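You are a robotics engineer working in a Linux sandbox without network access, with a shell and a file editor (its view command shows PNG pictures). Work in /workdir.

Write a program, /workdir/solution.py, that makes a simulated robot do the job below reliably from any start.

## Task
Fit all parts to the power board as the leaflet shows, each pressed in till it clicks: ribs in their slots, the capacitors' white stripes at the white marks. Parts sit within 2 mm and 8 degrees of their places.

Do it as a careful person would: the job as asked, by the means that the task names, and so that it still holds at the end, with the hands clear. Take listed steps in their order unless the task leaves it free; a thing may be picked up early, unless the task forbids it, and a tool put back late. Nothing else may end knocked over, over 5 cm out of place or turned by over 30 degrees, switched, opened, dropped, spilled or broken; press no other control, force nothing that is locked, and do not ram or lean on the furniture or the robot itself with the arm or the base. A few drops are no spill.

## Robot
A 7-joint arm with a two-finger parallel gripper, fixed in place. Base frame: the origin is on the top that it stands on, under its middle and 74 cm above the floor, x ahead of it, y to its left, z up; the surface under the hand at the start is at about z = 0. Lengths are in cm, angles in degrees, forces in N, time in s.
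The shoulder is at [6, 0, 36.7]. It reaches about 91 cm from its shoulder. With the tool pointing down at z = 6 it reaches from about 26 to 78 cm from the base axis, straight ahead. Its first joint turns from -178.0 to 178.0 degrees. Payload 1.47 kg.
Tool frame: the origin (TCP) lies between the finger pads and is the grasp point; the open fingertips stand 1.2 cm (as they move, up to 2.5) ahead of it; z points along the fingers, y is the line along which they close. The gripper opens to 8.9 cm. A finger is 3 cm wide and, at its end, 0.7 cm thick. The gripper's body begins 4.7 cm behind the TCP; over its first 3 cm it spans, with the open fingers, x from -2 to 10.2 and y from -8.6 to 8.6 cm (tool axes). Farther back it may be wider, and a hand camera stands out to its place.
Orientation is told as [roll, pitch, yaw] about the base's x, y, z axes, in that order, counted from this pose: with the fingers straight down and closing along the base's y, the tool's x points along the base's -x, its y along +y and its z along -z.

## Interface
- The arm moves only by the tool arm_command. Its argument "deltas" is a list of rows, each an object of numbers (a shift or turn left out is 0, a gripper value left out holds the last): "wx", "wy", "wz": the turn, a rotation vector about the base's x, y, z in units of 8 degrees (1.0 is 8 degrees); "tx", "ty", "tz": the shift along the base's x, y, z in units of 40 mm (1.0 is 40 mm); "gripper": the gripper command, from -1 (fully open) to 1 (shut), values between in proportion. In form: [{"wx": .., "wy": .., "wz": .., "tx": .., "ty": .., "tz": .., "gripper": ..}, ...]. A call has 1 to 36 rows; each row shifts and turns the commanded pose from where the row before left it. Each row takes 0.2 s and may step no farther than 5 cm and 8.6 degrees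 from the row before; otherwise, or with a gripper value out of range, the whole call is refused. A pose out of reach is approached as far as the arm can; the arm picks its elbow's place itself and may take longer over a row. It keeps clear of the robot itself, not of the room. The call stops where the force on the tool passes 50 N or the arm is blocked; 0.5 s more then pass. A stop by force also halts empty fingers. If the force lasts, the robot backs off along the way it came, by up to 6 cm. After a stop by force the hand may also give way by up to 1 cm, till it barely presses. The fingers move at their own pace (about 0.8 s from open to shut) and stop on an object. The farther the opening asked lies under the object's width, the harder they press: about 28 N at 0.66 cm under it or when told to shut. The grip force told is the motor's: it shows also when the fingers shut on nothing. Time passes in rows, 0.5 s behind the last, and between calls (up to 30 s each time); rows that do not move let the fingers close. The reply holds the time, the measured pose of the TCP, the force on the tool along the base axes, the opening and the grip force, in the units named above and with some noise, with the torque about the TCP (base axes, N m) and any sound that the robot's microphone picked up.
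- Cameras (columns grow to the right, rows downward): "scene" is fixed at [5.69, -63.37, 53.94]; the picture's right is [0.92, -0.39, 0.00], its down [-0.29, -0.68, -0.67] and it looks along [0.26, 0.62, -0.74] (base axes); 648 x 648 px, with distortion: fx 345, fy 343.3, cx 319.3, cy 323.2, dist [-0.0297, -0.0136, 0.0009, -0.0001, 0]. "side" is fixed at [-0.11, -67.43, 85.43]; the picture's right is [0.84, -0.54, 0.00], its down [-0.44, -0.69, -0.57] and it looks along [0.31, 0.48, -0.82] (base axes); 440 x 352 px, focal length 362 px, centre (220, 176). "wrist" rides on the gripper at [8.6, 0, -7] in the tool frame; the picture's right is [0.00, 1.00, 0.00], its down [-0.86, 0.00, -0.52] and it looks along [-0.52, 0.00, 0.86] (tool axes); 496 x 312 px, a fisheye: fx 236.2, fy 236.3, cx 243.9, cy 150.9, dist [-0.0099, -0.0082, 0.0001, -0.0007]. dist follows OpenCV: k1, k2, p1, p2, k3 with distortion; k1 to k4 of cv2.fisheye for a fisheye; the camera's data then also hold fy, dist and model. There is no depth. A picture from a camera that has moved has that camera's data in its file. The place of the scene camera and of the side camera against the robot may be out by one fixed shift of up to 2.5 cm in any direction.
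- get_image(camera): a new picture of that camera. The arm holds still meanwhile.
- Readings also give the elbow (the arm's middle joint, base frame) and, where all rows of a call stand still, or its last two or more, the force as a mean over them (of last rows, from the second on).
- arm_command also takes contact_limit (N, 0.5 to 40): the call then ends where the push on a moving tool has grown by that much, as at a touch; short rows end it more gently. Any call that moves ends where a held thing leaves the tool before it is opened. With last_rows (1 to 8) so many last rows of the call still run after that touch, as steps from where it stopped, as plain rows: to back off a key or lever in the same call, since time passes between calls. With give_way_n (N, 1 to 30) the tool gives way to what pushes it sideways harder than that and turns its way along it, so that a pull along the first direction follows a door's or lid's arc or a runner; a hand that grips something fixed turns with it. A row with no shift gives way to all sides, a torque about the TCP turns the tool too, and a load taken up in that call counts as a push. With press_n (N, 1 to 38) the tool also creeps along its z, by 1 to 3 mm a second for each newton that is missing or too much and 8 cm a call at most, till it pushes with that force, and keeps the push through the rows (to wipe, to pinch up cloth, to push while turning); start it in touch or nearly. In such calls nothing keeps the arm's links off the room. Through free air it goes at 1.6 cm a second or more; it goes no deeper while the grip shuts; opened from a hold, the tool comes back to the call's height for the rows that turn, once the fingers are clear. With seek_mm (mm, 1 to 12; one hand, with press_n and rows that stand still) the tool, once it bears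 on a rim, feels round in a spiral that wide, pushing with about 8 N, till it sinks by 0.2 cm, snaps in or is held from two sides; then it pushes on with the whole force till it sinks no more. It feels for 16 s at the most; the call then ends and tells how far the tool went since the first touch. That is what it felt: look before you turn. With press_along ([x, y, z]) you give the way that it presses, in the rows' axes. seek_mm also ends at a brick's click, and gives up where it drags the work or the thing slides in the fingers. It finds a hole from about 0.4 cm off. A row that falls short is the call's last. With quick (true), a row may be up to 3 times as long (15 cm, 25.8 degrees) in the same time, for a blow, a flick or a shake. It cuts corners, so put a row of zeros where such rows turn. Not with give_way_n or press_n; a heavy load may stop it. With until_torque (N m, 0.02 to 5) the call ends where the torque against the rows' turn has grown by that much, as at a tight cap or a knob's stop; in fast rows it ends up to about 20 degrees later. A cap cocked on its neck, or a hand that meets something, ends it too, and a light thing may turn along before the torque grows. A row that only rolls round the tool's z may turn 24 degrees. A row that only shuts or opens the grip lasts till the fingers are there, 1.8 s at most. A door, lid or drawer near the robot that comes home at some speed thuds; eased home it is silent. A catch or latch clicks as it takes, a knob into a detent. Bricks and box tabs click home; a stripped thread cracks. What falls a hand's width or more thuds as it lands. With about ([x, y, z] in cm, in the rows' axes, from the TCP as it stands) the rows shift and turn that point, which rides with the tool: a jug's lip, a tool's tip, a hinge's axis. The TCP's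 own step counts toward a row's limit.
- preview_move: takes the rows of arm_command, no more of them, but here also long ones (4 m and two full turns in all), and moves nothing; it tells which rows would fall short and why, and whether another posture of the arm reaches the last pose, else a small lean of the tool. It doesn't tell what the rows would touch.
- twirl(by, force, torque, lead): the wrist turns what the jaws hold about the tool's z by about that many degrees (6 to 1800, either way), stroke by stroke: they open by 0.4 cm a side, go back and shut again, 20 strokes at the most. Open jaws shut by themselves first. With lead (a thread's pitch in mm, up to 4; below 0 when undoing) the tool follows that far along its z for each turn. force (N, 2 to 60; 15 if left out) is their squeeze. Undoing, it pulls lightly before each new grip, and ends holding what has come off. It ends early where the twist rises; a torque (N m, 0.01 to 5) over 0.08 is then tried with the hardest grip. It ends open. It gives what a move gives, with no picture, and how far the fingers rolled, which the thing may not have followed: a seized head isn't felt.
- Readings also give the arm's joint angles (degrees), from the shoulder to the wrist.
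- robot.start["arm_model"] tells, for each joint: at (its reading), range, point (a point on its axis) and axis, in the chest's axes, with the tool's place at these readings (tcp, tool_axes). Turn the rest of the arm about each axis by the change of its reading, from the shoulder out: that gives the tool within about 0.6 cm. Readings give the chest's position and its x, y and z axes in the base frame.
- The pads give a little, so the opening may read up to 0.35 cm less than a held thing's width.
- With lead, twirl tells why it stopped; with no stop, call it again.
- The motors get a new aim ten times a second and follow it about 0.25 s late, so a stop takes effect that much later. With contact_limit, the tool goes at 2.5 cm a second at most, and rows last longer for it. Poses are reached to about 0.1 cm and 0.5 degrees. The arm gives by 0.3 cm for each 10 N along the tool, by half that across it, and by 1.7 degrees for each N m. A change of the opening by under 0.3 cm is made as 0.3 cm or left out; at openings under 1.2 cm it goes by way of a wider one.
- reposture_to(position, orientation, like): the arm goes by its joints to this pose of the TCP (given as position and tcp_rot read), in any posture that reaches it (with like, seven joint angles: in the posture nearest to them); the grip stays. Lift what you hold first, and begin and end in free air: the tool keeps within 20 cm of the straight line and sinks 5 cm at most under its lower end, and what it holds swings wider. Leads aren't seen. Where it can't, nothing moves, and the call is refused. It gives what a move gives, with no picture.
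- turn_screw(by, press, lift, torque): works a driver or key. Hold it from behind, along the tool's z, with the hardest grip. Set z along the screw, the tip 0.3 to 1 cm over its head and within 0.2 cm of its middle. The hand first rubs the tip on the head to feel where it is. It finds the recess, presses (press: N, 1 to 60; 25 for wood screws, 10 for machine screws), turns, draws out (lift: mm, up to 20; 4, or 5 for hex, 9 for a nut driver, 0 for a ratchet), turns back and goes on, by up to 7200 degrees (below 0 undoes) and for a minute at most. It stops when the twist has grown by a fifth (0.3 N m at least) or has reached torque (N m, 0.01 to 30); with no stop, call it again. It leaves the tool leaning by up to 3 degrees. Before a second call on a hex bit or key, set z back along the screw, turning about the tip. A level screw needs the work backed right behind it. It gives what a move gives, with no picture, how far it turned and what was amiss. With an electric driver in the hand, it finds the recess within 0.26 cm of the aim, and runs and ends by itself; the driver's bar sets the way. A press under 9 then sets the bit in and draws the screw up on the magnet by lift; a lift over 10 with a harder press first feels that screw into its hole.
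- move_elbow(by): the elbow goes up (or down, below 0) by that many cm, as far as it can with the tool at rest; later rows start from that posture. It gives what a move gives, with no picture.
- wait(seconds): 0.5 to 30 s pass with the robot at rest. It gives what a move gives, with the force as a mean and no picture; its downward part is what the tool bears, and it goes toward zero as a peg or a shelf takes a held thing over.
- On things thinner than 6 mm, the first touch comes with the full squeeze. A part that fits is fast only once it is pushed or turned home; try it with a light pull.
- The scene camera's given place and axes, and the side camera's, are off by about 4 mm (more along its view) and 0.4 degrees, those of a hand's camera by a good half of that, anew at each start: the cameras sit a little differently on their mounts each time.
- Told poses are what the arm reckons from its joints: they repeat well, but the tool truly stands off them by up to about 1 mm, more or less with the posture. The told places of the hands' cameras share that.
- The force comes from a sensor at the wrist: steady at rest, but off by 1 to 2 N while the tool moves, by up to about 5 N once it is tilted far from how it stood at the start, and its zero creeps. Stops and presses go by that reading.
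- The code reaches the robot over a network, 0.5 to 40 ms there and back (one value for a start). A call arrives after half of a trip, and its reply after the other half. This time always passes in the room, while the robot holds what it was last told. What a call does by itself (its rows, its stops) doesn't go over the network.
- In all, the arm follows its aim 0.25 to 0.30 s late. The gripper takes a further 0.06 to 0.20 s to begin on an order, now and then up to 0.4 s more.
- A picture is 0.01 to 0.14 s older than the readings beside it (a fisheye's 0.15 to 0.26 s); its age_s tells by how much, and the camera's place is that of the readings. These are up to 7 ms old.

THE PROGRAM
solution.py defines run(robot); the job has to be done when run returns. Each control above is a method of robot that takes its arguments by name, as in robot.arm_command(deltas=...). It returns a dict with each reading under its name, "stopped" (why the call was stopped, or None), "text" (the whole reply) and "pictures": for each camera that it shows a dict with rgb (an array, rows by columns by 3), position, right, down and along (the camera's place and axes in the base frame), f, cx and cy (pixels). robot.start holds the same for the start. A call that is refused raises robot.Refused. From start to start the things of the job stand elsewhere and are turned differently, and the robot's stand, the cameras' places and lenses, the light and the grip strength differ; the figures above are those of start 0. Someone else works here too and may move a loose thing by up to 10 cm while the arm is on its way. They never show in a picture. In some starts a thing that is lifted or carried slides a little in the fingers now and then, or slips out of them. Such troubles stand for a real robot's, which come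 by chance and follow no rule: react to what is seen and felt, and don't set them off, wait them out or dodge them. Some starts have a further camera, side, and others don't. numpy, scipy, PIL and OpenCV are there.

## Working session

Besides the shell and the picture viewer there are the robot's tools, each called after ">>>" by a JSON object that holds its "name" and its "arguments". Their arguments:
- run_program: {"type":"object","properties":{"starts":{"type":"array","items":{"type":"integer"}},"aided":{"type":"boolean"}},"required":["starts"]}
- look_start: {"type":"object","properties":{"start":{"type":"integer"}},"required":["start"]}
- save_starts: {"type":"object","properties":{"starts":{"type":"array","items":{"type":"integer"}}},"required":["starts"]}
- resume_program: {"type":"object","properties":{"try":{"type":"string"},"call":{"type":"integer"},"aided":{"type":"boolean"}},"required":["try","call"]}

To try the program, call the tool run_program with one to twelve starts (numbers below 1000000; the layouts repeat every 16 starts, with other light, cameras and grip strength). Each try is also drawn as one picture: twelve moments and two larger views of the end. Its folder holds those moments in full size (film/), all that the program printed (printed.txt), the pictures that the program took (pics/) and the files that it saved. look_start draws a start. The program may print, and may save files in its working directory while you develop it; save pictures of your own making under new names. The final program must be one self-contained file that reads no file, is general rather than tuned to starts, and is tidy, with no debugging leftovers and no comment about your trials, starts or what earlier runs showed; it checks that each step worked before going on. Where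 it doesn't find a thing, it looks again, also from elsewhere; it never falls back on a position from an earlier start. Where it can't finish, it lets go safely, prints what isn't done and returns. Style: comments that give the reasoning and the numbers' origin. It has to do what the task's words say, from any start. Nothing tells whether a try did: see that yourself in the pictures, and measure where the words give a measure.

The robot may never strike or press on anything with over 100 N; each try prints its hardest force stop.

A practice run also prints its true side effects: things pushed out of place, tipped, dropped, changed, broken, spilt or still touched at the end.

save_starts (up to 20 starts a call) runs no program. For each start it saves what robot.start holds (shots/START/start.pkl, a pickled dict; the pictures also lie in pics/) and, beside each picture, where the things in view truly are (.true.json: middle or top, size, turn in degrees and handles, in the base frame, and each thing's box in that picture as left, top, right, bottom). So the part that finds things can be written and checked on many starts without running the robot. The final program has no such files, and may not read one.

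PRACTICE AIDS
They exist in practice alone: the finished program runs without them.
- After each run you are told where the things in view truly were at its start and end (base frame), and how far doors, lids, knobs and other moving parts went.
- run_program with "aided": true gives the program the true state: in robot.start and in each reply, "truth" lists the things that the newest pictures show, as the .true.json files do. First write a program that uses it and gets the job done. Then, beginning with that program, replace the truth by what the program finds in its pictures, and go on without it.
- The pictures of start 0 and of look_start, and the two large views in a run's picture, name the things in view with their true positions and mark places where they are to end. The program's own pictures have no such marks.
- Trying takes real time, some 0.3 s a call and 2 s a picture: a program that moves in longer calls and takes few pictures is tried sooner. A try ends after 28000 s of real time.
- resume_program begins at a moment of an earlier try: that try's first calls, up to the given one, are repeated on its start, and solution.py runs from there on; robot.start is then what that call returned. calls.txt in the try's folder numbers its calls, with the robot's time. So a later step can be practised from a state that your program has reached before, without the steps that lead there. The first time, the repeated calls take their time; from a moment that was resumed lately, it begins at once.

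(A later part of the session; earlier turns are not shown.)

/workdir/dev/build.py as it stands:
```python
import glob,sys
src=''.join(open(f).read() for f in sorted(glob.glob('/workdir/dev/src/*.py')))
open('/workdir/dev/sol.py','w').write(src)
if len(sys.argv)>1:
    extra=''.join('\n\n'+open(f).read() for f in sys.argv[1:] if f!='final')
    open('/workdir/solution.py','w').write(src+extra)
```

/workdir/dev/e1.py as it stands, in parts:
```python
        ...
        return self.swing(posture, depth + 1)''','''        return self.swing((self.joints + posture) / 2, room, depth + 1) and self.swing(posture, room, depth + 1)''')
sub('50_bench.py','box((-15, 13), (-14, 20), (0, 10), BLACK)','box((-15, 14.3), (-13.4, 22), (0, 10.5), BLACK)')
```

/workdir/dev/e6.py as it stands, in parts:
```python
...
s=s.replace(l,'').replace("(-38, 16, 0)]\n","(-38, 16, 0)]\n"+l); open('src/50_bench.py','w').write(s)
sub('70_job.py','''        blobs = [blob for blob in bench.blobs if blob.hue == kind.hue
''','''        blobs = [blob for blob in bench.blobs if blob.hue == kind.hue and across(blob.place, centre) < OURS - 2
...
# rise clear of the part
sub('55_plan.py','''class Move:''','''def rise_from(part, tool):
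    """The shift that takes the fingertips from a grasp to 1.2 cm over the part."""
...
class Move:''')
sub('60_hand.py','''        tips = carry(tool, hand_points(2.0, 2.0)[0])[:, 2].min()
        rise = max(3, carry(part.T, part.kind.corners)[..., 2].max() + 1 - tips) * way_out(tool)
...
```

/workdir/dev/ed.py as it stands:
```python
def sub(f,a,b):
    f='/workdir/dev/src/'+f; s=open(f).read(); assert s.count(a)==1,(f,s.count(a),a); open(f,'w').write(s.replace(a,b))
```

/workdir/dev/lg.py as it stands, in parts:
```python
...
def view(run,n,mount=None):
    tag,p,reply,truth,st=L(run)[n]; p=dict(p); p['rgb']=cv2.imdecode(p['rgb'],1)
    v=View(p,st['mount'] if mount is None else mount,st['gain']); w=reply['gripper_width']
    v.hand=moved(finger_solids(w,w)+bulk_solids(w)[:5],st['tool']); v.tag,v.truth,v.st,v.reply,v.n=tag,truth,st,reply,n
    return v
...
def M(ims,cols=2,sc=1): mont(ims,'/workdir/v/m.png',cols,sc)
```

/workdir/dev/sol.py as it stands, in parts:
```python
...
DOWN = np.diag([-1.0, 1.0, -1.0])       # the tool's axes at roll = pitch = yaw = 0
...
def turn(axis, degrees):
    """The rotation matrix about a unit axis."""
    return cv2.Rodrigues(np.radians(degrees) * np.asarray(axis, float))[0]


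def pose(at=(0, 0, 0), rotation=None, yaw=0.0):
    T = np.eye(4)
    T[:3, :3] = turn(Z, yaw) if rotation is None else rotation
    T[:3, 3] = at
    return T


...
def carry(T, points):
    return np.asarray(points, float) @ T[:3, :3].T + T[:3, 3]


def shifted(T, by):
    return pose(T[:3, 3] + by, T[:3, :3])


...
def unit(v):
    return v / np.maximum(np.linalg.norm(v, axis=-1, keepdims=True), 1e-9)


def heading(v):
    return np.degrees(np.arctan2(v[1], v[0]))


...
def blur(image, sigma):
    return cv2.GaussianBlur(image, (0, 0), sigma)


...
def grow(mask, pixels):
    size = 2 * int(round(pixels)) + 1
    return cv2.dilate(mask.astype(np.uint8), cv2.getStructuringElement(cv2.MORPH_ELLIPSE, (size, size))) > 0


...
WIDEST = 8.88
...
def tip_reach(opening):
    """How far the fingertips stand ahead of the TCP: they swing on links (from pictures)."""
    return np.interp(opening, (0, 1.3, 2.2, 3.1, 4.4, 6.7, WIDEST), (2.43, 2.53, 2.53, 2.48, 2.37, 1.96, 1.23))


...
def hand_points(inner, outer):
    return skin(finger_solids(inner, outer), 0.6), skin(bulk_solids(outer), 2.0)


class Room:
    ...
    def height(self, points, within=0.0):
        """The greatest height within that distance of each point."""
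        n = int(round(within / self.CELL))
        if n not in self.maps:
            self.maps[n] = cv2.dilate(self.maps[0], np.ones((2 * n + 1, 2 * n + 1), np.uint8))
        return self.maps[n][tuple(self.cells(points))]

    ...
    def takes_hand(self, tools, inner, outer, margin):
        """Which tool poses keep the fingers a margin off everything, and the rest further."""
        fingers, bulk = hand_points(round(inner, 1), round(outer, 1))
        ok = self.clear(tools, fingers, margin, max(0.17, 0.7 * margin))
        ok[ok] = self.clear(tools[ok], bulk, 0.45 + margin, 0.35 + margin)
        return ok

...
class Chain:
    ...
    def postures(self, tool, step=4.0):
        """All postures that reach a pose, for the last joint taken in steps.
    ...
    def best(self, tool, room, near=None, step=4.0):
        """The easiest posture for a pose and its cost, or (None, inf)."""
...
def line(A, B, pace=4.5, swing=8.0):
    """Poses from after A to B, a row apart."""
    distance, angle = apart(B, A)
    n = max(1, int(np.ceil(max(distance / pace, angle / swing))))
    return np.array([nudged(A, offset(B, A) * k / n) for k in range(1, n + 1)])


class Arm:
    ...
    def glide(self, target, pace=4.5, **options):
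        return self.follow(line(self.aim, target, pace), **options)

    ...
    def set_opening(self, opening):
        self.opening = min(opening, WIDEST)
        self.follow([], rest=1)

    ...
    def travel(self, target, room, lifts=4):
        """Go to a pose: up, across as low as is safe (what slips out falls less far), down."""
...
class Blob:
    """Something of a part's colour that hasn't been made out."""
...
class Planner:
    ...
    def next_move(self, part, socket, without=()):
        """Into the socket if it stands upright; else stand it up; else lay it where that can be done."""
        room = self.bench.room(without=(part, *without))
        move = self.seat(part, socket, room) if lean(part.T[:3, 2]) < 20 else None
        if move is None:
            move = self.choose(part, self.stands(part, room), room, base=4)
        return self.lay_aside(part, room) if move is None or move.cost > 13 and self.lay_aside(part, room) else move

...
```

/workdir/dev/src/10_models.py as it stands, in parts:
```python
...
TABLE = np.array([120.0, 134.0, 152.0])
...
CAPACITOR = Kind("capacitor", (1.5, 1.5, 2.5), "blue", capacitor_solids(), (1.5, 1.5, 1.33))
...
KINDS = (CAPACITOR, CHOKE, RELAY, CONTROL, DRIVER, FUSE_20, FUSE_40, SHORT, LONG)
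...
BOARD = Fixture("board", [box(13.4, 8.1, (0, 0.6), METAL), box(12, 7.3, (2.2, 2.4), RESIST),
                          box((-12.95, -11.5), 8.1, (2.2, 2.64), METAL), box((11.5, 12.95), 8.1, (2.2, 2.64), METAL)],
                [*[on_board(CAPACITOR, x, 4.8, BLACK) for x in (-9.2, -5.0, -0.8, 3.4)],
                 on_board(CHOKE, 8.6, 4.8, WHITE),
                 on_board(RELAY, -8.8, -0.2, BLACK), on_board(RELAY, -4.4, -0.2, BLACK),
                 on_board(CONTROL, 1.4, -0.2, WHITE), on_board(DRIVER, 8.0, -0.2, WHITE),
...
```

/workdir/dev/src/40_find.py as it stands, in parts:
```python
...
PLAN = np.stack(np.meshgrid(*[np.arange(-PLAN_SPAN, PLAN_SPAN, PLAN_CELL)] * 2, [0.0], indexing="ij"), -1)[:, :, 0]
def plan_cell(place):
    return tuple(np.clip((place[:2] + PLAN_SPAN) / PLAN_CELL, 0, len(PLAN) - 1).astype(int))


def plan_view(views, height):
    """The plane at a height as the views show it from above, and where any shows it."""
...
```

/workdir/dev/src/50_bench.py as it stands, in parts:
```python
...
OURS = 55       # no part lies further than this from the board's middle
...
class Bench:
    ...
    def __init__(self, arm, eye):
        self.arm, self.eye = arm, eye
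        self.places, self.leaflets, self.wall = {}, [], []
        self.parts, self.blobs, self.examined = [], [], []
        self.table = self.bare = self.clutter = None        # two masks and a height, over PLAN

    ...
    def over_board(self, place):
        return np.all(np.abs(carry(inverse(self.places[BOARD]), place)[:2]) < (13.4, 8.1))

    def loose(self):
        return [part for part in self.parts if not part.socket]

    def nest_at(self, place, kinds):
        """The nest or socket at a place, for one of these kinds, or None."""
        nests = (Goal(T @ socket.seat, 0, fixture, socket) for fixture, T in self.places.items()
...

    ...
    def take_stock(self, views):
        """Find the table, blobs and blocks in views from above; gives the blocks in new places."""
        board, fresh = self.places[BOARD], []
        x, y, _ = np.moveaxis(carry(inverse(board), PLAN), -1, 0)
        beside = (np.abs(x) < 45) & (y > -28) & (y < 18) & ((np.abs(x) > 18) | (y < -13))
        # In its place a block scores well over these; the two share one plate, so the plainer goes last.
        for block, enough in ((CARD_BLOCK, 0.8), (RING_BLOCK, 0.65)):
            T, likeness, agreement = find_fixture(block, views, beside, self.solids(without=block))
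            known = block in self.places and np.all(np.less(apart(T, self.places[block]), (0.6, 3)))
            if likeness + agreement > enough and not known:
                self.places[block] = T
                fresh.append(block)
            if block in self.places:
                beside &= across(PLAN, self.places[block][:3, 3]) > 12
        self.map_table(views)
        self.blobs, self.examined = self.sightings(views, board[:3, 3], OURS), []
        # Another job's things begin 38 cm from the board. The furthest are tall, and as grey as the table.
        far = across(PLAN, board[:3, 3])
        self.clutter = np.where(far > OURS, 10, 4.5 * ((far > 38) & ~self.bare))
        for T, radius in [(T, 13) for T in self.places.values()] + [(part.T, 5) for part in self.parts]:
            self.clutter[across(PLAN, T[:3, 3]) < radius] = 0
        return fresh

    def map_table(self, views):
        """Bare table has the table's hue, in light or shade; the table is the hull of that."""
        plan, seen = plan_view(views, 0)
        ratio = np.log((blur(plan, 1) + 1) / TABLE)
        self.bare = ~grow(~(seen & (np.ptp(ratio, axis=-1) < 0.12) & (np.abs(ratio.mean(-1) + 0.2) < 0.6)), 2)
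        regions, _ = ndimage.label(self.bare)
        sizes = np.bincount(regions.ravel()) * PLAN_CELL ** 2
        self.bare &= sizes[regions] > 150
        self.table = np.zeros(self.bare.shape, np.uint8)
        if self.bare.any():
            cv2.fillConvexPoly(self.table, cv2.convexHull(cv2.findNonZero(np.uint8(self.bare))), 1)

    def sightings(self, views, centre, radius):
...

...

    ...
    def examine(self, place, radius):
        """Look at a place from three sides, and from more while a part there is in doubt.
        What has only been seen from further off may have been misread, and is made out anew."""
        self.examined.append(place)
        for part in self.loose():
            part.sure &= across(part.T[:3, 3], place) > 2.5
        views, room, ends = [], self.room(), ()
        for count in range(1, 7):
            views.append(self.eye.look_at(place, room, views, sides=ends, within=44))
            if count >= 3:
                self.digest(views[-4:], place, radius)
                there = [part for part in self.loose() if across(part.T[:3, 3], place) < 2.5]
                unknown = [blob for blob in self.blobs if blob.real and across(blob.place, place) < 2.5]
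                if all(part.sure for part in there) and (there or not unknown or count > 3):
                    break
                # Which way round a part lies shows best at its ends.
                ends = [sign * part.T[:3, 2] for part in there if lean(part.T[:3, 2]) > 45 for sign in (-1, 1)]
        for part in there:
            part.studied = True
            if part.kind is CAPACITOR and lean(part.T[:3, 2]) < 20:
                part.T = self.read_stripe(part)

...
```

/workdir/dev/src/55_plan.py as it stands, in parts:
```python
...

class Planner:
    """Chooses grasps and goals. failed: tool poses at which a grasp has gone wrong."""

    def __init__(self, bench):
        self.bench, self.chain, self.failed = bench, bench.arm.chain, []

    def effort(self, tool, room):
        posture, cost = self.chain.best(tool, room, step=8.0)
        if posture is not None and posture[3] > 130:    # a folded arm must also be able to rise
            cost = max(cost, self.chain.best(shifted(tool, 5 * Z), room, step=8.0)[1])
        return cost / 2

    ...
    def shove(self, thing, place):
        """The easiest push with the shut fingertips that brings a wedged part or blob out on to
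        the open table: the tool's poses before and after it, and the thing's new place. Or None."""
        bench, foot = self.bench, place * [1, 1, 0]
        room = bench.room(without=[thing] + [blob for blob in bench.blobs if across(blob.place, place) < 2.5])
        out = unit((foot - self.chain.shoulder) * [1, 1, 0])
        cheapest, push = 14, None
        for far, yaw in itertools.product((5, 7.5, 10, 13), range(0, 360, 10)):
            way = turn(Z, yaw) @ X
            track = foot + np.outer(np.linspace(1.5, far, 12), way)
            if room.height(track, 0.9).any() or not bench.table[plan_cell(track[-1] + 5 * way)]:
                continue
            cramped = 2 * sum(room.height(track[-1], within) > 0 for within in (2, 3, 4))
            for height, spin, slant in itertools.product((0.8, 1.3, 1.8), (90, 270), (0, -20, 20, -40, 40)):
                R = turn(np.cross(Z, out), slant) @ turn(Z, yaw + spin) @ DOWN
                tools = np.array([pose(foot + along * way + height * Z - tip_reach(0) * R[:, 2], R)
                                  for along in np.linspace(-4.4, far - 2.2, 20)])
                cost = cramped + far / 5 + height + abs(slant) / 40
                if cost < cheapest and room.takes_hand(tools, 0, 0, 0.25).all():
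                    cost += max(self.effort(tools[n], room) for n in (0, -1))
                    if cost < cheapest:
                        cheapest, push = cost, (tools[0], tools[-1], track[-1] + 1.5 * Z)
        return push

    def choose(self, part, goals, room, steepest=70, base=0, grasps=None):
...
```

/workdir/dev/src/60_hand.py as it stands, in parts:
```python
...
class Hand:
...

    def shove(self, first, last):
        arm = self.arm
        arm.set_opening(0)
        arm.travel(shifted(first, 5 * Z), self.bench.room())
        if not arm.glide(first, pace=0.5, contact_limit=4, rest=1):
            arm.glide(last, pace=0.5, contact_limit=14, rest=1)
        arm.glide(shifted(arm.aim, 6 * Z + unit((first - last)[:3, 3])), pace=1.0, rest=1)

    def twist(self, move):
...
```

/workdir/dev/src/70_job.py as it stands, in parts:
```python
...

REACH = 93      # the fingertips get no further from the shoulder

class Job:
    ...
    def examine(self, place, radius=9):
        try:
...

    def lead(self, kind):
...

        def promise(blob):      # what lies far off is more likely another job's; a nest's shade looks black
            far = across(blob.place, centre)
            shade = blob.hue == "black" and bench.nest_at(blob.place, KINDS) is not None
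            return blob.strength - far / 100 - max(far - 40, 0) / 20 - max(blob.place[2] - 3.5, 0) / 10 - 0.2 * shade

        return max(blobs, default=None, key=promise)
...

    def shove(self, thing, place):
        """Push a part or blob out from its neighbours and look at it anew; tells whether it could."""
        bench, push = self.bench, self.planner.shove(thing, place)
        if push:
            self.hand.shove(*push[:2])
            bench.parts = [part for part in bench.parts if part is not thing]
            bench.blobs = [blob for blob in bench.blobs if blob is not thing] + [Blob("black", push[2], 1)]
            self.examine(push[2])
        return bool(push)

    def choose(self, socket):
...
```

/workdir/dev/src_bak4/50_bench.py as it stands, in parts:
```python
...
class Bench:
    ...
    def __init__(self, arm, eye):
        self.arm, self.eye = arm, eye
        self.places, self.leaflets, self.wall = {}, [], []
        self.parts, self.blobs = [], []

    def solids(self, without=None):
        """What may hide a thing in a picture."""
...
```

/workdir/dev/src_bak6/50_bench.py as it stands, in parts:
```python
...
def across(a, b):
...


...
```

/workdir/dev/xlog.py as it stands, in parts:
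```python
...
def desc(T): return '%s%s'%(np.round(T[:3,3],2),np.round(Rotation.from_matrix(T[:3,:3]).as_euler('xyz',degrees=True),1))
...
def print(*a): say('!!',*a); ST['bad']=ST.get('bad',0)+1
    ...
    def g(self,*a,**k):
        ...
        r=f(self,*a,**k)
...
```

```bash
cd /workdir/dev; cat > /tmp/e.py <<'E'
from ed import sub
sub('50_bench.py','''        self.parts, self.blobs, self.examined = [], [], []
''','''        self.parts, self.blobs = [], []
        self.examined, self.examined_before = [], []        # places, since the last look round and before it
''')
sub('50_bench.py','''        self.blobs, self.examined = self.sightings(views, board[:3, 3], OURS), []
''','''        self.blobs = self.sightings(views, board[:3, 3], OURS)
        self.examined, self.examined_before = [], self.examined_before + self.examined
''')
sub('70_job.py','''        def promise(blob):      # what lies far off is more likely another job's; a nest's shade looks black
            far = across(blob.place, centre)
            shade = blob.hue == "black" and bench.nest_at(blob.place, KINDS) is not None
            return blob.strength - far / 100 - max(far - 40, 0) / 20 - max(blob.place[2] - 3.5, 0) / 10 - 0.2 * shade
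''','''        def promise(blob):      # what lies far off is more likely another job's; shade in a fixture looks black
            far = across(blob.place, centre)
            shade = blob.hue == "black" and (bench.nest_at(blob.place, KINDS) is not None or bench.over_board(blob.place))
            looks = sum(across(blob.place, place) < 3 for place in bench.examined_before)
            return blob.strength - far / 200 - max(far - 44, 0) / 20 - max(blob.place[2] - 3.5, 0) / 10 - 0.2 * (shade + looks)
''')
sub('70_job.py','''REACH = 93      # the fingertips get no further from the shoulder''','''REACH = 95      # the fingertips get 93 from the shoulder, and a part's end is 2 nearer than its middle''')
sub('70_job.py','''        """Push a part or blob out from its neighbours and look at it anew; tells whether it could."""
        bench, push = self.bench, self.planner.shove(thing, place)
        if push:
            self.hand.shove(*push[:2])
            bench.parts = [part for part in bench.parts if part is not thing]
            bench.blobs = [blob for blob in bench.blobs if blob is not thing] + [Blob("black", push[2], 1)]
            self.examine(push[2])
        return bool(push)
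''','''        """Slide a part or blob to where it can be got at, and look at it anew; tells whether it could."""
        bench, planner = self.bench, self.planner
        room = bench.room(without=[thing] + [blob for blob in bench.blobs if across(blob.place, place) < 2.5])
        slide = planner.drag(place * [1, 1, 0], room) or planner.push(place * [1, 1, 0], room)
        if slide:
            self.hand.slide(slide)
            bench.parts = [part for part in bench.parts if part is not thing]
            bench.blobs = [blob for blob in bench.blobs if blob is not thing] + [Blob("black", slide.end, 1)]
            self.examine(slide.end)
        return bool(slide)
''')
sub('55_plan.py','''class Planner:
''','''class Slide:
    """The shut fingers go from one pose to another, having come down opened so far; the thing ends over foot."""

    def __init__(self, first, last, opening, foot):
        self.first, self.last, self.opening, self.end = first, last, opening, foot + 1.5 * Z


class Planner:
''')
sub('55_plan.py','''    def shove(self, thing, place):
        """The easiest push with the shut fingertips that brings a wedged part or blob out on to
        the open table: the tool's poses before and after it, and the thing's new place. Or None."""
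        bench, foot = self.bench, place * [1, 1, 0]
        room = bench.room(without=[thing] + [blob for blob in bench.blobs if across(blob.place, place) < 2.5])
        out = unit((foot - self.chain.shoulder) * [1, 1, 0])
''','''    def push(self, foot, room):
        """The easiest push that brings a wedged thing out on to the open table, or None."""
        bench, out = self.bench, unit((foot - self.chain.shoulder) * [1, 1, 0])
''')
sub('55_plan.py','''                        cheapest, push = cost, (tools[0], tools[-1], track[-1] + 1.5 * Z)
        return push
''','''                        cheapest, push = cost, Slide(tools[0], tools[-1], 0, track[-1])
        return push

    def drag(self, foot, room):
        """For a thing too far off for a proper grasp: a pinch with the very fingertips, as deep
        as they reach and however askew, that drags it nearer. Or None."""
        inward = heading(self.chain.shoulder - foot)
        ways = [far * turn(Z, inward + yaw) @ X for far in (12, 8, 5) for yaw in (0, -25, 25, -50, 50)]
        ways = [way for way in ways if not room.height(np.linspace(foot + way / 3, foot + way, 9), 3).any()]
        if across(foot, self.chain.shoulder) < 65 or not ways:
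            return None
        for deep, opening, yaw, slant in itertools.product((1.2, 0.6, 0, -0.6, -1.2, -1.8), (WIDEST, 6.5),
                                                           (0, -15, 15, -30, 30), (45, 52, 58, 64)):
            R = turn(Z, inward + yaw) @ turn(Y, slant) @ DOWN
            tips = foot + deep * unit(R[:, 2] * [1, 1, 0]) + (1.5 * R[2, 0] + 0.4) * Z      # a finger is 3 wide
            first = pose(tips - tip_reach(0) * R[:, 2], R)
            last = shifted(first, ways[0] + 0.2 * Z)
            if room.takes_hand(np.array([first, *line(first, last, 1.0)]), 0, opening, 0.25).all():
                if np.isfinite([self.effort(tool, room) for tool in (first, last)]).all():
                    return Slide(first, last, opening, foot + ways[0])
        return None
''')
sub('60_hand.py','''    def shove(self, first, last):
        arm = self.arm
        arm.set_opening(0)
        arm.travel(shifted(first, 5 * Z), self.bench.room())
        if not arm.glide(first, pace=0.5, contact_limit=4, rest=1):
            arm.glide(last, pace=0.5, contact_limit=14, rest=1)
        arm.glide(shifted(arm.aim, 6 * Z + unit((first - last)[:3, 3])), pace=1.0, rest=1)
''','''    def slide(self, slide):
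        arm = self.arm
        arm.set_opening(slide.opening)
        arm.travel(shifted(slide.first, 5 * Z), self.bench.room())
        if not arm.glide(slide.first, pace=0.5, contact_limit=4, rest=1):
            arm.set_opening(0)
            arm.glide(slide.last, pace=0.5, contact_limit=14, rest=1)
            arm.set_opening(slide.opening)
        back = unit((slide.first - slide.last)[:3, 3]) * (not slide.opening)        # off what has been pushed
        arm.glide(shifted(arm.aim, 6 * Z + back), pace=1.0, rest=1)
''')
E
PYTHONPATH=. python3 /tmp/e.py
sed -i "s/^wrap(Hand,'shove'.*/wrap(Hand,'slide',lambda s,x:say('SLIDE',desc(x.first),x.last[:3,3],x.opening),lambda s,r,_,x:say('  slid to',s.arm.tool[:3,3]))/" xlog.py
python3 build.py; grep -n "SOCKET 3" -A14 ../runs/023_start38/log.txt | cut -c1-220
cat > t102.py <<'E'
from lg import *
run='023_start38'; b=bench(run,72); p=Planner(b)
for q in b.loose():
    if q.kind is CAPACITOR:
        print(desc(q.T)); room=b.room(without=[q]); t=time.time()
        for d in (-3,-2,-1,0,1,2):
            foot=q.T[:3,3]*[1,1,0]; out=unit((foot-p.chain.shoulder)*[1,1,0]); s=p.drag(foot+d*out,room)
            print(d,s and (desc(s.first),s.opening,s.end.round(0),'deep %.1f'%((carry(s.first,2.43*Z)-foot-d*out)@out),p.chain.best(s.first,room)[0].round()),time.time()-t)
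E
python3 t102.py
```

```text
85: 511 SOCKET 3 capacitor real 449
86- 522 EXAMINE [ 75. -50.   1.] #65-67 capac ERR[-0.15 -0.11 -0.02] tilt 90/90 yaw -1 []
87- 522 !! capacitor: the fingers can't get at it
88- 535 EXAMINE [ 75. -51.   1.] #68-70 capac ERR[-0.13 -0.09 -0.02] tilt 90/90 yaw -1 []
89- 535 !! capacitor: the fingers can't get at it
90- 546 EXAMINE [ 75. -50.   1.] #71-73 capac ERR[-0.15 -0.1  -0.03] tilt 90/90 yaw -1 []
91- 546 !! capacitor: the fingers can't get at it
92- 560 EXAMINE [ 75. -51.   1.] #74-76 capac ERR[-0.19 -0.08 -0.02] tilt 90/90 yaw -1 []
93- 560 !! capacitor: the fingers can't get at it
94- 560 !! GIVEN UP the capacitor can't be fitted
95- 567 SOCKET 4 ring choke real 517
96- 579 EXAMINE [ 54. -23.   1.] #77-79 ring  ERR[-0.   -0.18 -0.  ] tilt 109/109 yaw 0 [('bla', 0.46)]
97- 579 TAKE ring choke at [ 54. -23.   1.] cost 11.1 w 3.8 mg 0.60 lean 8->15 table[ 50. -11.] lying
98- 595   hover #80 moved [0.   0.04 0.  ] ERR[-0.   -0.15 -0.  ] tilt 109/109 yaw 0
99- 600   took w 3.80 grip 27
[ 74.67 -50.49   1.48] rot [ 90.  -40.3 -99.7]
-3 None 0.2249598503112793
-2 None 0.41420435905456543
-1 None 0.6708846092224121
0 None 0.9218382835388184
1 None 1.1745431423187256
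2 None 1.3096895217895508
```

```bash
cd /workdir/dev; cat > t102b.py <<'E'
from lg import *
run='023_start38'; b=bench(run,72); p=Planner(b)
q=[q for q in b.loose() if q.kind is CAPACITOR][0]; room=b.room(without=[q]); foot=q.T[:3,3]*[1,1,0]; inward=heading(p.chain.shoulder-foot); out=-turn(Z,inward)@X
print('heights',[float(room.height(foot-k*out,3)) for k in range(-4,30,2)],'far from board',across(foot,b.places[BOARD][:3,3]))
print([(x.hue,x.place.round(),round(float(x.strength),2)) for x in b.blobs if x.real and across(x.place,foot)<25])
for slant in (45,52,58,64,70):
    R=turn(Z,inward)@turn(Y,slant)@DOWN; row=[]
    for deep in (1.2,0,-1.2,-2.4,-3.6,-5):
        tips=foot+deep*out+(1.5*R[2,0]+.4)*Z; first=pose(tips-2.43*R[:,2],R)
        row.append((deep,bool(room.takes_hand(first[None],0,WIDEST,.25)[0]),len(p.chain.postures(first,1.)),len(p.chain.postures(first,8.)),round(float(p.effort(first,room)),1)))
    print(slant,row)
print(p.chain.low,p.chain.high,np.linalg.norm(p.chain.upper),np.linalg.norm(p.chain.fore),np.linalg.norm(p.chain.hand),p.chain.hand)
E
python3 t102b.py
```

```text
heights [0.0, 0.0, 0.0, 0.0, 4.5, 4.5, 0.0, 0.899993896484375, 2.2299957275390625, 2.2299957275390625, 2.2299957275390625, 2.2299957275390625, 2.2299957275390625, 2.2299957275390625, 2.2299957275390625, 2.2299957275390625, 0.899993896484375] far from board 41.98798474956847
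[]
45 [(1.2, False, 0, 0, inf), (0, False, 45, 6, 0.6), (-1.2, False, 93, 12, 0.2), (-2.4, False, 119, 14, 0.1), (-3.6, False, 145, 18, 0.1), (-5, False, 179, 22, 0.1)]
52 [(1.2, False, 0, 0, inf), (0, False, 79, 10, 0.3), (-1.2, False, 151, 20, 0.2), (-2.4, False, 215, 27, 0.1), (-3.6, False, 323, 42, 0.1), (-5, False, 409, 51, 0.1)]
58 [(1.2, False, 0, 0, inf), (0, False, 85, 10, 0.5), (-1.2, False, 193, 24, 0.3), (-2.4, False, 247, 31, 0.2), (-3.6, False, 237, 30, 0.2), (-5, False, 227, 28, 0.2)]
64 [(1.2, False, 0, 0, inf), (0, False, 0, 0, inf), (-1.2, False, 195, 24, 0.6), (-2.4, False, 189, 24, 0.5), (-3.6, False, 185, 23, 0.4), (-5, False, 183, 23, 0.4)]
70 [(1.2, False, 0, 0, inf), (0, False, 0, 0, inf), (-1.2, False, 0, 0, inf), (-2.4, False, 121, 15, inf), (-3.6, False, 131, 16, inf), (-5, False, 137, 17, inf)]
[-165. -106. -165.   32. -140.  -85. -165.] [165. 108. 165. 153. 140. 168. 165.] 29.77311654076287 35.11330374658585 25.826412657746626 [-7.609  0.006 24.68 ]
```

```bash
cd /workdir/dev; cat src/40_find.py
```

```text
# ------------------------------------------------------------------ finding fixtures

PLAN_CELL, PLAN_SPAN = 0.5, Room.SPAN
PLAN = np.stack(np.meshgrid(*[np.arange(-PLAN_SPAN, PLAN_SPAN, PLAN_CELL)] * 2, [0.0], indexing="ij"), -1)[:, :, 0]


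def plan_cell(place):
    return tuple(np.clip((place[:2] + PLAN_SPAN) / PLAN_CELL, 0, len(PLAN) - 1).astype(int))


def plan_view(views, height):
    """The plane at a height as the views show it from above, and where any shows it."""
    points = PLAN + height * Z
    total, weights = 0, 1e-30
    for view in views:
        uv = view.project(points).astype(np.float32)
        seen = view.sample(view.open_sight(), points, False)
        away = view.T[:3, 3] - points
        weight = seen * (unit(away)[..., 2] * view.focal[0] / np.linalg.norm(away, axis=-1)) ** 8
        total = total + weight[..., None] * cv2.remap(blur(view.image, 0.8), uv, None, cv2.INTER_LINEAR)
        weights = weights + weight
    seen = weights > 1e-6
    plan = (total / weights[..., None]).astype(np.float32)
    plan[~seen] = plan[seen].mean(0)
    return plan, seen


def table_gain(views, board):
    """The factors that bring the table's colour, the commonest round the board, to TABLE."""
    plan, seen = plan_view(views, 0)
    x, y, _ = np.moveaxis(carry(inverse(board), PLAN), -1, 0)
    colours = plan[seen & (np.abs(x) < 40) & (y > -25) & (y < 10) & ((np.abs(x) > 15) | (y < -10))]
    colour = np.median(colours, 0)
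    for within in (0.2, 0.1, 0.06):
        ratio = np.log((colours + 1) / colour)
        alike = (np.ptp(ratio, axis=1) < within) & (np.abs(ratio.mean(1)) < 0.4)     # in light or shade
        colour = np.median(colours[alike], 0) if alike.any() else colour
    return views[0].gain * TABLE / colour


def top_view(model, radius):
    """A model's colours from above, on the table, and where it or a rim round it lies."""
    n = int(radius / PLAN_CELL)
    x, y = np.mgrid[-3 * n - 1:3 * n + 2, -3 * n - 1:3 * n + 2] * PLAN_CELL / 3
    drop, colours = np.full(x.shape, np.inf), np.tile(np.float32(TABLE), x.shape + (1,))
    for solid in model.solids:
        t, _ = solid.hit((x, y, 100.0), np.float32(-Z).reshape(3, 1, 1))
        colours[t < drop], drop = solid.colour, np.minimum(t, drop)
    return cv2.resize(colours, (2 * n + 1,) * 2, interpolation=cv2.INTER_AREA), grow(np.isfinite(drop)[1::3, 1::3], 3)


def best_places(model, plan, allowed, count):
    """The poses at which the model's top view is most like the plan view, with their likeness."""
    colours, region = top_view(model, 19)
    n, (i, j) = len(region) // 2, np.nonzero(allowed)
    window = np.s_[max(i.min() - n, 0):i.max() + n, max(j.min() - n, 0):j.max() + n]
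    pattern, image = shade_and_hue(colours), shade_and_hue(plan[window])
    image = np.clip(image, pattern.min((0, 1)), pattern.max((0, 1)))    # or bright parts would rule
    pattern, found = (pattern - pattern[region].mean(0)) * region[..., None], []
    for yaw in range(0, 360, 4):
        spin = cv2.getRotationMatrix2D((n, n), yaw, 1)
        turned, mask = (cv2.warpAffine(np.float32(a), spin, region.shape) for a in (pattern, region))
        cross = sum(cv2.filter2D(image[..., c], -1, turned[..., c]) for c in range(3))
        spread = cv2.filter2D(np.sum(image ** 2, -1), -1, mask)
        spread -= np.sum(cv2.filter2D(image, -1, mask) ** 2, -1) / mask.sum()
        # A faint likeness counts for less: the picture should vary about as much as the pattern.
        likeness = 2 * cross / (spread + np.sum(turned ** 2)) * allowed[window]
        at = np.unravel_index(likeness.argmax(), likeness.shape)
        found.append((likeness[at], pose(PLAN[window][at], yaw=yaw)))
    places = []
    for likeness, T in sorted(found, key=lambda f: -f[0]):
        if all(apart(T, other)[0] > 6 or apart(T, other)[1] > 40 for _, other in places):
            places.append((likeness, T))
    return places[:count]


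def shade_and_hue(image):
    """Fine detail of brightness, and colour: what glare and shade change least."""
    r, g, b = np.moveaxis(np.log(image + 20), -1, 0)
    return np.dstack([g - 0.8 * blur(g, 4), 2 * (g - r), 2 * (b - g)])


FLAT = belief([100, 100, 0.02, 0.05, 0.05, 1000])       # what stands on the table


def fit_fixture(fixture, views, T, others=(), rounds=8):
    """Align a fixture; gives its fit and how well the details agree (a correlation)."""
    matches = [Match(view, fixture, T, others, step=1 + (apart(view.T, T)[0] < 28), slack=1) for view in views]
    fit = align(matches, T, np.linspace(1, 0, rounds), (T, FLAT), edges_only=True)
    details = [m.details(fit.T, 2.3 if fixture is BOARD else 0.6) for m in matches]
    a, b = np.hstack([[model[inner].ravel(), picture[inner].ravel()] for model, picture, inner in details])
    return fit, a @ b / np.sqrt((a @ a + 1) * (b @ b + 1))


def find_fixture(fixture, views, allowed, others=()):
    """Where the views show a fixture best: its pose, likeness and agreement."""
    plan, seen = plan_view(views, fixture.sockets[0].floor[2, 3] + 0.4)
    found = [(None, 0, 0)]
    for likeness, T in best_places(fixture, plan, allowed & seen, 3) if np.any(allowed & seen) else ():
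        nearest = sorted((v for v in views if v.inside(v.project(T[:3, 3]))), key=lambda v: apart(v.T, T)[0])
        for way in (T, T @ pose(yaw=180)):
            fit, agreement = fit_fixture(fixture, nearest[:2] or views, way, others)
            found.append((levelled(fit.T), likeness, agreement))
    return max(found, key=lambda f: f[1] + f[2])


# A leaflet is an A3 card that leans back by 27 degrees on a fold. Its origin is the middle
# of its lower edge, with y to the back.
LEAFLET_FACE = pose(rotation=turn(X, 63.2))
LEAFLET = [box(21, (0, 29.7), (-0.3, 0), WHITE).placed(LEAFLET_FACE), box(21, (13, 19.3), (0, 26.5), WHITE)]


def find_leaflets(views, board):
    """The leaflets behind the board: white margins, with the table before and beside them."""
    along, up = np.linspace(-20, 20, 11), (1.5, 4, 6.5)
    inner = [(x, 0.9, 0) for x in along] + [(x, y, 0) for x in (-20.2, 20.2) for y in up]
    outer = [(x, -0.9, 0) for x in along] + [(x, y, 0) for x in (-21.9, 21.9) for y in up]
    points = carry(LEAFLET_FACE, inner + outer)
    whites = []
    for view in views:
        r, g, b = np.moveaxis(view.image, -1, 0)
        white = blur(np.clip((r - 155) / 25, 0, 1) * (r > 0.92 * b) * (r < 1.3 * b), 1.0)
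        whites.append(np.where(view.open_sight(), white, np.nan))

    def scores(frame, places):
        poses = np.tile(frame, (len(places), 1, 1))
        poses[:, :3, 3] = carry(frame, places * [1, 1, 0])
        poses[:, :3, :3] = frame[:3, :3] @ turns(Z, places[:, 2])
        placed, total, count = carry_all(poses, points), 0, 0.5
        for view, white in zip(views, whites):
            contrast = np.subtract(*np.split(view.sample(white, placed), 2, axis=1))
            total, count = total + np.nan_to_num(contrast), count + np.isfinite(contrast)
        return poses, np.mean(total / count, 1)

    def grid(*ranges):
        return np.stack(np.meshgrid(*ranges), -1).reshape(-1, 3)

    def refined(T):     # the lower margin fits as well when shifted along itself; only the sides tell
        for reach, steps in ((4, 7), (20, 41), (1, 7)):
            poses, fine = scores(T, grid(np.linspace(-reach, reach, steps), np.linspace(-0.9, 0.9, 7), np.linspace(-3, 3, 7)))
            T = poses[fine.argmax()]
        return T, fine.max()

    places = grid(np.arange(-14, 85, 2.0), np.arange(6, 28, 1.0), np.arange(-24, 25, 4.0))
    (starts, rough), found = scores(board, places), []
    for _ in range(2):
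        found.append(max(map(refined, starts[np.argsort(-rough)[:4]]), key=lambda leaflet: leaflet[1]))
        rough[across(starts[:, :3, 3], found[-1][0][:3, 3]) < 42] = -1
    return found
```

```bash
cd /workdir/dev; cat > /tmp/e.py <<'E'
from ed import sub
sub('40_find.py','''def top_view(model, radius):''','''def bare_table(views):
    """Where the plan has the table's hue, in light or shade."""
    plan, seen = plan_view(views, 0)
    ratio = np.log((blur(plan, 1) + 1) / TABLE)
    return ~grow(~(seen & (np.ptp(ratio, axis=-1) < 0.12) & (np.abs(ratio.mean(-1) + 0.2) < 0.6)), 2)


def top_view(model, radius):''')
sub('50_bench.py','''        """Bare table has the table's hue, in light or shade; the table is the hull of that."""
        plan, seen = plan_view(views, 0)
        ratio = np.log((blur(plan, 1) + 1) / TABLE)
        self.bare = ~grow(~(seen & (np.ptp(ratio, axis=-1) < 0.12) & (np.abs(ratio.mean(-1) + 0.2) < 0.6)), 2)
''','''        """The table is the hull of its larger bare patches."""
        self.bare = bare_table(views)
''')
sub('50_bench.py','''        for part in there:
            part.studied = True
            if part.kind is CAPACITOR and lean''','''        self.clutter[bare_table(views) & (across(PLAN, place) < 14) & (self.clutter < 10)] = 0
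        for part in there:
            part.studied = True
            if part.kind is CAPACITOR and lean''')
E
PYTHONPATH=. python3 /tmp/e.py; python3 build.py
cat > t102.py <<'E'
from lg import *
run='023_start38'; b=bench(run,72); p=Planner(b)
vs=[view(run,n) for n in (65,66,67)]; place=np.array([74.7,-50.5,1.5]); c0=b.clutter.copy()
t=time.time(); b.clutter[bare_table(vs)&(across(PLAN,place)<14)&(b.clutter<10)]=0; print('t',time.time()-t)
i,j=plan_cell(place); w=np.s_[i-40:i+40,j-40:j+40]
M([cv2.resize(x,(400,400),interpolation=0) for x in (plan_view(vs,0)[0][w].clip(0,255).astype(np.uint8)[...,::-1],np.dstack([np.uint8(c0[w]*25)]*3),np.dstack([np.uint8(b.clutter[w]*25)]*3))],3)
for q in b.loose():
    if q.kind is CAPACITOR:
        print(desc(q.T),p.next_move(q,BOARD.sockets[3])); room=b.room(without=[q]); t=time.time()
        for d in (-2,0,1,2):
            foot=q.T[:3,3]*[1,1,0]; out=unit((foot-p.chain.shoulder)*[1,1,0]); s=p.drag(foot+d*out,room)
            print(d,s and (desc(s.first),s.opening,s.end.round(0),'deep %.1f'%((carry(s.first,2.43*Z)-foot-d*out)@out),p.chain.best(s.first,room)[0].round()),time.time()-t)
E
python3 t102.py
```

```text
t 0.23563098907470703
[ 74.67 -50.49   1.48] rot [ 90.  -40.3 -99.7] None
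-2 ('[ 72.65 -49.     3.18] rot [180.  -45.  -36.3]', 8.88, array([ 72., -37.,   2.]), 'deep 1.2', array([-36.,  87.,  -0.,  46.,   1.,   2.,  -1.])) 0.052091121673583984
0 ('[ 73.18 -47.09   3.08] rot [180.  -52.  -66.3]', 6.5, array([ 63., -48.,   2.]), 'deep -1.6', array([-16.,  93., -42.,  43., -12.,  15.,  75.])) 0.3131706714630127
1 None 0.6088476181030273
2 None 0.9317173957824707
```

View /workdir/v/m.png

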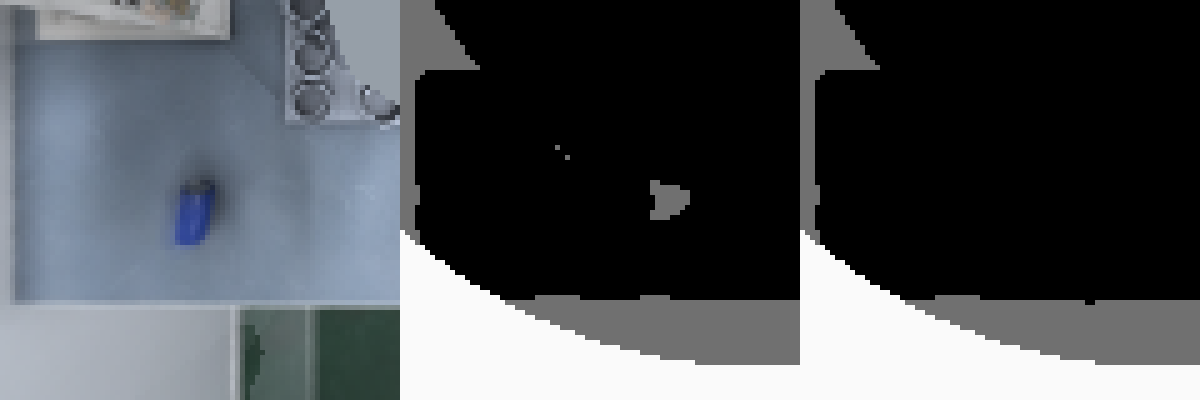

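```bash
cd /workdir/dev; cat > t102b.py <<'E'
from lg import *
run='023_start38'; b=bench(run,72); p=Planner(b)
vs=[view(run,n) for n in (65,66,67)]; place=np.array([74.7,-50.5,1.5]); b.clutter[bare_table(vs)&(across(PLAN,place)<14)&(b.clutter<10)]=0
q=[q for q in b.loose() if q.kind is CAPACITOR][0]; room=b.room(without=[q]); foot=q.T[:3,3]*[1,1,0]; inward=heading(p.chain.shoulder-foot); out=-turn(Z,inward)@X
for slant in (45,52,58):
  for deep in (.6,0,-.6):
    R=turn(Z,inward)@turn(Y,slant)@DOWN
    tips=foot+deep*out+(1.5*R[2,0]+.4)*Z; first=pose(tips-2.43*R[:,2],R); f,bk=hand_points(0,WIDEST)
    s=''
    for nm,pts,be in (('f',f,.25),('b',bk,.7)):
        P=carry(first,pts); g=P[:,2]-room.height(P,be); s+=' %s %.2f at %s'%(nm,g.min(),P[g.argmin()].round())
    print(slant,deep,s,round(float(p.effort(first,room)),1),[round(float(p.effort(shifted(first,-k*out+.2*Z),room)),1) for k in (5,12)])
print([(x.hue,x.place.round(),round(float(x.strength),2)) for x in b.blobs if x.real and across(x.place,foot)<30],b.wall[0].T[:3,3])
E
python3 t102b.py
```

```text
45 0.6  f 0.40 at [ 77. -46.   0.] b 3.11 at [ 76. -43.   3.] inf [0.1, 0.1]
45 0  f 0.40 at [ 77. -46.   0.] b 3.11 at [ 76. -42.   3.] 0.6 [0.1, 0.1]
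45 -0.6  f 0.40 at [ 76. -45.   0.] b 3.11 at [ 75. -42.   3.] 0.3 [0.1, 0.1]
52 0.6  f 0.40 at [ 77. -46.   0.] b 2.74 at [ 76. -43.   3.] 1.0 [0.1, 0.2]
52 0  f 0.40 at [ 77. -46.   0.] b 2.74 at [ 76. -42.   3.] 0.3 [0.1, 0.2]
52 -0.6  f 0.40 at [ 76. -45.   0.] b 2.44 at [ 65. -41.   5.] 0.2 [0.1, 0.3]
58 0.6  f 0.40 at [ 78. -46.   0.] b 1.72 at [ 67. -43.   3.] inf [0.2, 0.4]
58 0  f 0.40 at [ 77. -46.   0.] b 1.18 at [ 65. -41.   3.] 0.5 [0.2, 0.4]
58 -0.6  f 0.40 at [ 77. -46.   0.] b 1.18 at [ 65. -41.   3.] 0.3 [0.2, 0.4]
[] [ 36.082 -71.099  45.   ]
```

```bash
cd /workdir/dev; cat > /tmp/e.py <<'E'
from ed import sub
sub('55_plan.py','''        if across(foot, self.chain.shoulder) < 65 or not ways:
            return None
        for deep, opening, yaw, slant in itertools.product((1.2, 0.6, 0, -0.6, -1.2, -1.8), (WIDEST, 6.5),
                                                           (0, -15, 15, -30, 30), (45, 52, 58, 64)):
''','''        if across(foot, self.chain.shoulder) < 65:
            return None
        for deep, opening, yaw, slant in itertools.product((1.2, 0.6, 0, -0.6, -1.2, -1.8), (WIDEST, 6.5),
                                                           (0, -15, 15, -30, 30), (45, 52, 58, 64)):
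''')
sub('55_plan.py','''            last = shifted(first, ways[0] + 0.2 * Z)
            if room.takes_hand(np.array([first, *line(first, last, 1.0)]), 0, opening, 0.25).all():
                if np.isfinite([self.effort(tool, room) for tool in (first, last)]).all():
                    return Slide(first, last, opening, foot + ways[0])
        return None
''','''            for way in ways if self.effort(first, room) < 5 else ():
                last = shifted(first, way + 0.2 * Z)
                tools = np.array([first, *line(first, last, 1.0)])
                if room.takes_hand(tools, 0, opening, 0.25).all() and self.effort(last, room) < 5:
                    return Slide(first, last, opening, foot + way)
        return None
''')
E
PYTHONPATH=. python3 /tmp/e.py; python3 build.py; python3 t102.py; grep -n " 5[0-2][0-9]\.[0-9]" ../runs/023_start38/calls.txt | cut -c1-150 | head -30
```

```text
t 0.2364046573638916
[ 74.67 -50.49   1.48] rot [ 90.  -40.3 -99.7] None
-2 ('[ 72.65 -49.     3.18] rot [180.  -45.  -36.3]', 8.88, array([ 72., -37.,   2.]), 'deep 1.2', array([-36.,  87.,  -0.,  46.,   1.,   2.,  -1.])) 0.05203127861022949
0 ('[ 73.61 -49.71   3.08] rot [180.  -52.  -36.3]', 8.88, array([ 74., -39.,   2.]), 'deep 0.6', array([-36.,  96.,  -0.,  34.,   1.,  -2.,  -1.])) 0.06646013259887695
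1 ('[ 73.45 -49.59   3.08] rot [180.  -52.  -36.3]', 8.88, array([ 75., -39.,   2.]), 'deep -0.6', array([-36.,  94.,  -0.,  37.,   1.,  -4.,  -1.])) 0.09887337684631348
2 ('[ 73.45 -49.59   3.18] rot [180.  -45.  -36.3]', 8.88, array([ 76., -40.,   2.]), 'deep -1.8', array([-36.,  93.,  -1.,  35.,   2.,   7.,  -1.])) 0.14816761016845703
299:299 500.1 s arm_command
300:300 501.2 s arm_command
301:301 502.4 s arm_command
302:302 503.5 s arm_command
303:303 504.4 s arm_command
304:304 505.6 s arm_command
305:305 507.1 s arm_command
306:306 508.5 s arm_command
307:307 510.3 s reposture_to
308:308 511.2 s arm_command
309:309 511.2 s get_image
310:310 516.6 s reposture_to
311:311 517.6 s arm_command
312:312 517.6 s get_image
313:313 519.2 s arm_command
314:314 519.2 s get_image
315:315 520.7 s reposture_to
316:316 521.6 s arm_command
317:317 521.6 s get_image
```

```bash
cd /workdir/dev; echo '{"run":"023_start38","n":65,"from":3,"to":4}' > res.json; python3 build.py xlog.py xres.py
```

```text
(no output)
```

>>> {"name": "resume_program", "arguments": {"try": "023_start38", "call": 308, "aided": true}}

```text
start 38: the program ran to its end; ended at 648 s after 82 calls; force stops 0; side effects: none; picture: runs/024_start38/film.png
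truly, at the start (base frame, cm): capacitor middle [71.7, -44.4, 1.5], turned 17.0 degrees; capacitor middle [66.1, -50.9, 1.5], turned -19.0 degrees; capacitor middle [53.4, -45.5, 1.5], turned -71.0 degrees; capacitor middle [76.5, -32.4, 1.5], turned -45.0 degrees; ring choke middle [54.4, -22.7, 1.5], turned -147.0 degrees; relay middle [65.9, -21.7, 1.6], turned 12.0 degrees; relay middle [44.5, -20.7, 1.3], turned -83.0 degrees; control card middle [10.8, -30.5, 3.2], turned -153.0 degrees; driver card middle [16.5, -27.7, 3.2], turned -153.0 degrees; orange fuse middle [14.5, -23.7, 2.6], turned -153.0 degrees; orange fuse middle [7.0, -23.0, 2.6], turned -153.0 degrees; yellow fuse middle [8.8, -26.6, 2.6], turned -153.0 degrees; orange fuse middle [12.7, -20.1, 2.6], turned -153.0 degrees; short terminal block middle [17.1, -31.3, 1.4], turned 79.0 degrees; long terminal block middle [4.2, -56.7, 0.8], turned -5.0 degrees; kitting block middle [59.8, -32.8, 1.3], turned -180.0 degrees
truly, at the end (base frame, cm): capacitor middle [32.6, -38.9, 4.9], turned -180.0 degrees; capacitor middle [36.8, -38.9, 5.0], turned 178.0 degrees; capacitor middle [41.0, -38.9, 4.9], turned -179.0 degrees; capacitor middle [45.2, -38.9, 4.9], turned -179.0 degrees; ring choke middle [54.4, -22.7, 1.5], turned -148.0 degrees; relay middle [65.9, -21.7, 1.6], turned 12.0 degrees; relay middle [44.5, -20.7, 1.3], turned -83.0 degrees; control card middle [10.8, -30.5, 3.2], turned -153.0 degrees; driver card middle [16.5, -27.7, 3.2], turned -153.0 degrees; orange fuse middle [14.5, -23.7, 2.6], turned -153.0 degrees; orange fuse middle [7.0, -23.0, 2.6], turned -153.0 degrees; yellow fuse middle [8.8, -26.6, 2.6], turned -153.0 degrees; orange fuse middle [12.7, -20.1, 2.6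], turned -153.0 degrees; short terminal block middle [17.1, -31.3, 1.4], turned 79.0 degrees; long terminal block middle [4.2, -56.7, 0.8], turned -5.0 degrees; power board leaflet middle [37.2, -57.1, 13.3], turned -180.0 degrees
END fitted 4 troubles 2 sim 648 real 130
```

```bash
cd /workdir; cut -c1-200 runs/024_start38/log.txt
```

```text
 511 SOCKET 3 capacitor real 0
 524 EXAMINE [ 75. -50.   1.] #0-2 capac ERR[-0.16 -0.05 -0.02] tilt 90/90 yaw -1 []
 524 !! capacitor: the fingers can't get at it
 524 SLIDE [ 73.59 -49.67   3.08][180.  -52.  -36.3] [ 72.81 -37.7    3.28] 8.88
 548   slid to [ 72.79 -37.66   9.36]
 562 EXAMINE [ 74. -38.   2.] #3-5 capac ERR[-0.08  0.01 -0.02] tilt 90/90 yaw 1 []
 562 !! capacitor: the fingers can't get at it
 562 TAKE capacitor at [ 74. -39.   1.] cost 7.7 w 2.9 mg 0.40 lean 45->45 ring nests up
 571   hover #6 moved [-0.04  0.03 -0.  ] ERR[-0.11  0.03 -0.02] tilt 90/90 yaw 1
 576   took w 2.96 grip 28
 584   hold #7 sh 0.29 e 0.89 aside 0.11 tip 1 gain 1.00 d [ 0.04  0.05 -0.  ] ERR[-0.12 -0.06  0.09] tilt 0/1 yaw 12 
 584   socket d [-0.09 -0.  ] e 0.68
 589   touch f [-0.  0.  1.] off [ 0.02 -0.01  0.36] 
 589   let go at [ 63.92 -32.89   3.76] f [ 1.  1. -0.]
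 607   stripe #11 turned 0.1 ERR[-0.02 -0.08 -0.01] tilt 0/1 yaw -0
 607 EXAMINE [ 64. -33.   3.] #8-11 capac ERR[-0.02 -0.08 -0.01] tilt 0/1 yaw -0 []
 607 TAKE capacitor at [ 64. -33.   3.] cost 0.9 w 2.9 mg 0.60 lean 0->0 board FINAL
 612   hover #12 moved [-0.04  0.    0.  ] ERR[-0.06 -0.08 -0.01] tilt 0/1 yaw -0
 617   took w 3.00 grip 28
 624   hold #13 sh 0.36 e 0.81 aside 0.13 tip 1 gain 0.98 d [-0.02 -0.02 -0.  ] ERR[-0.04  0.04  0.04] tilt 0/1 yaw 0 
 624   socket d [-0.1   0.01] e 0.61
 628   touch f [-0. -1.  1.] off [ 0.03 -0.06  1.05] 
 630   press f [-1.  2. 10.] off [0.11 0.06 0.57] 
 636     heard: snap
 637   bear  11@0.71 17@0.67 22@0.59 18@0.17 3@0.17 side N 4 drift 0.05 rot 0.6
 637   let go at [ 32.57 -38.86   4.92] f [ 2. -2.  2.]
 644   stripe #14 turned 0.9 ERR[-0.01 -0.07  0.01] tilt 0/1 yaw -1
 648 !! Not fitted: ring choke, relay, relay, control card, driver card, yellow fuse, orange fuse, orange fuse, orange fuse, short terminal block, long terminal block
 648 END fitted 4 troubles 2 sim 648 real 130
```

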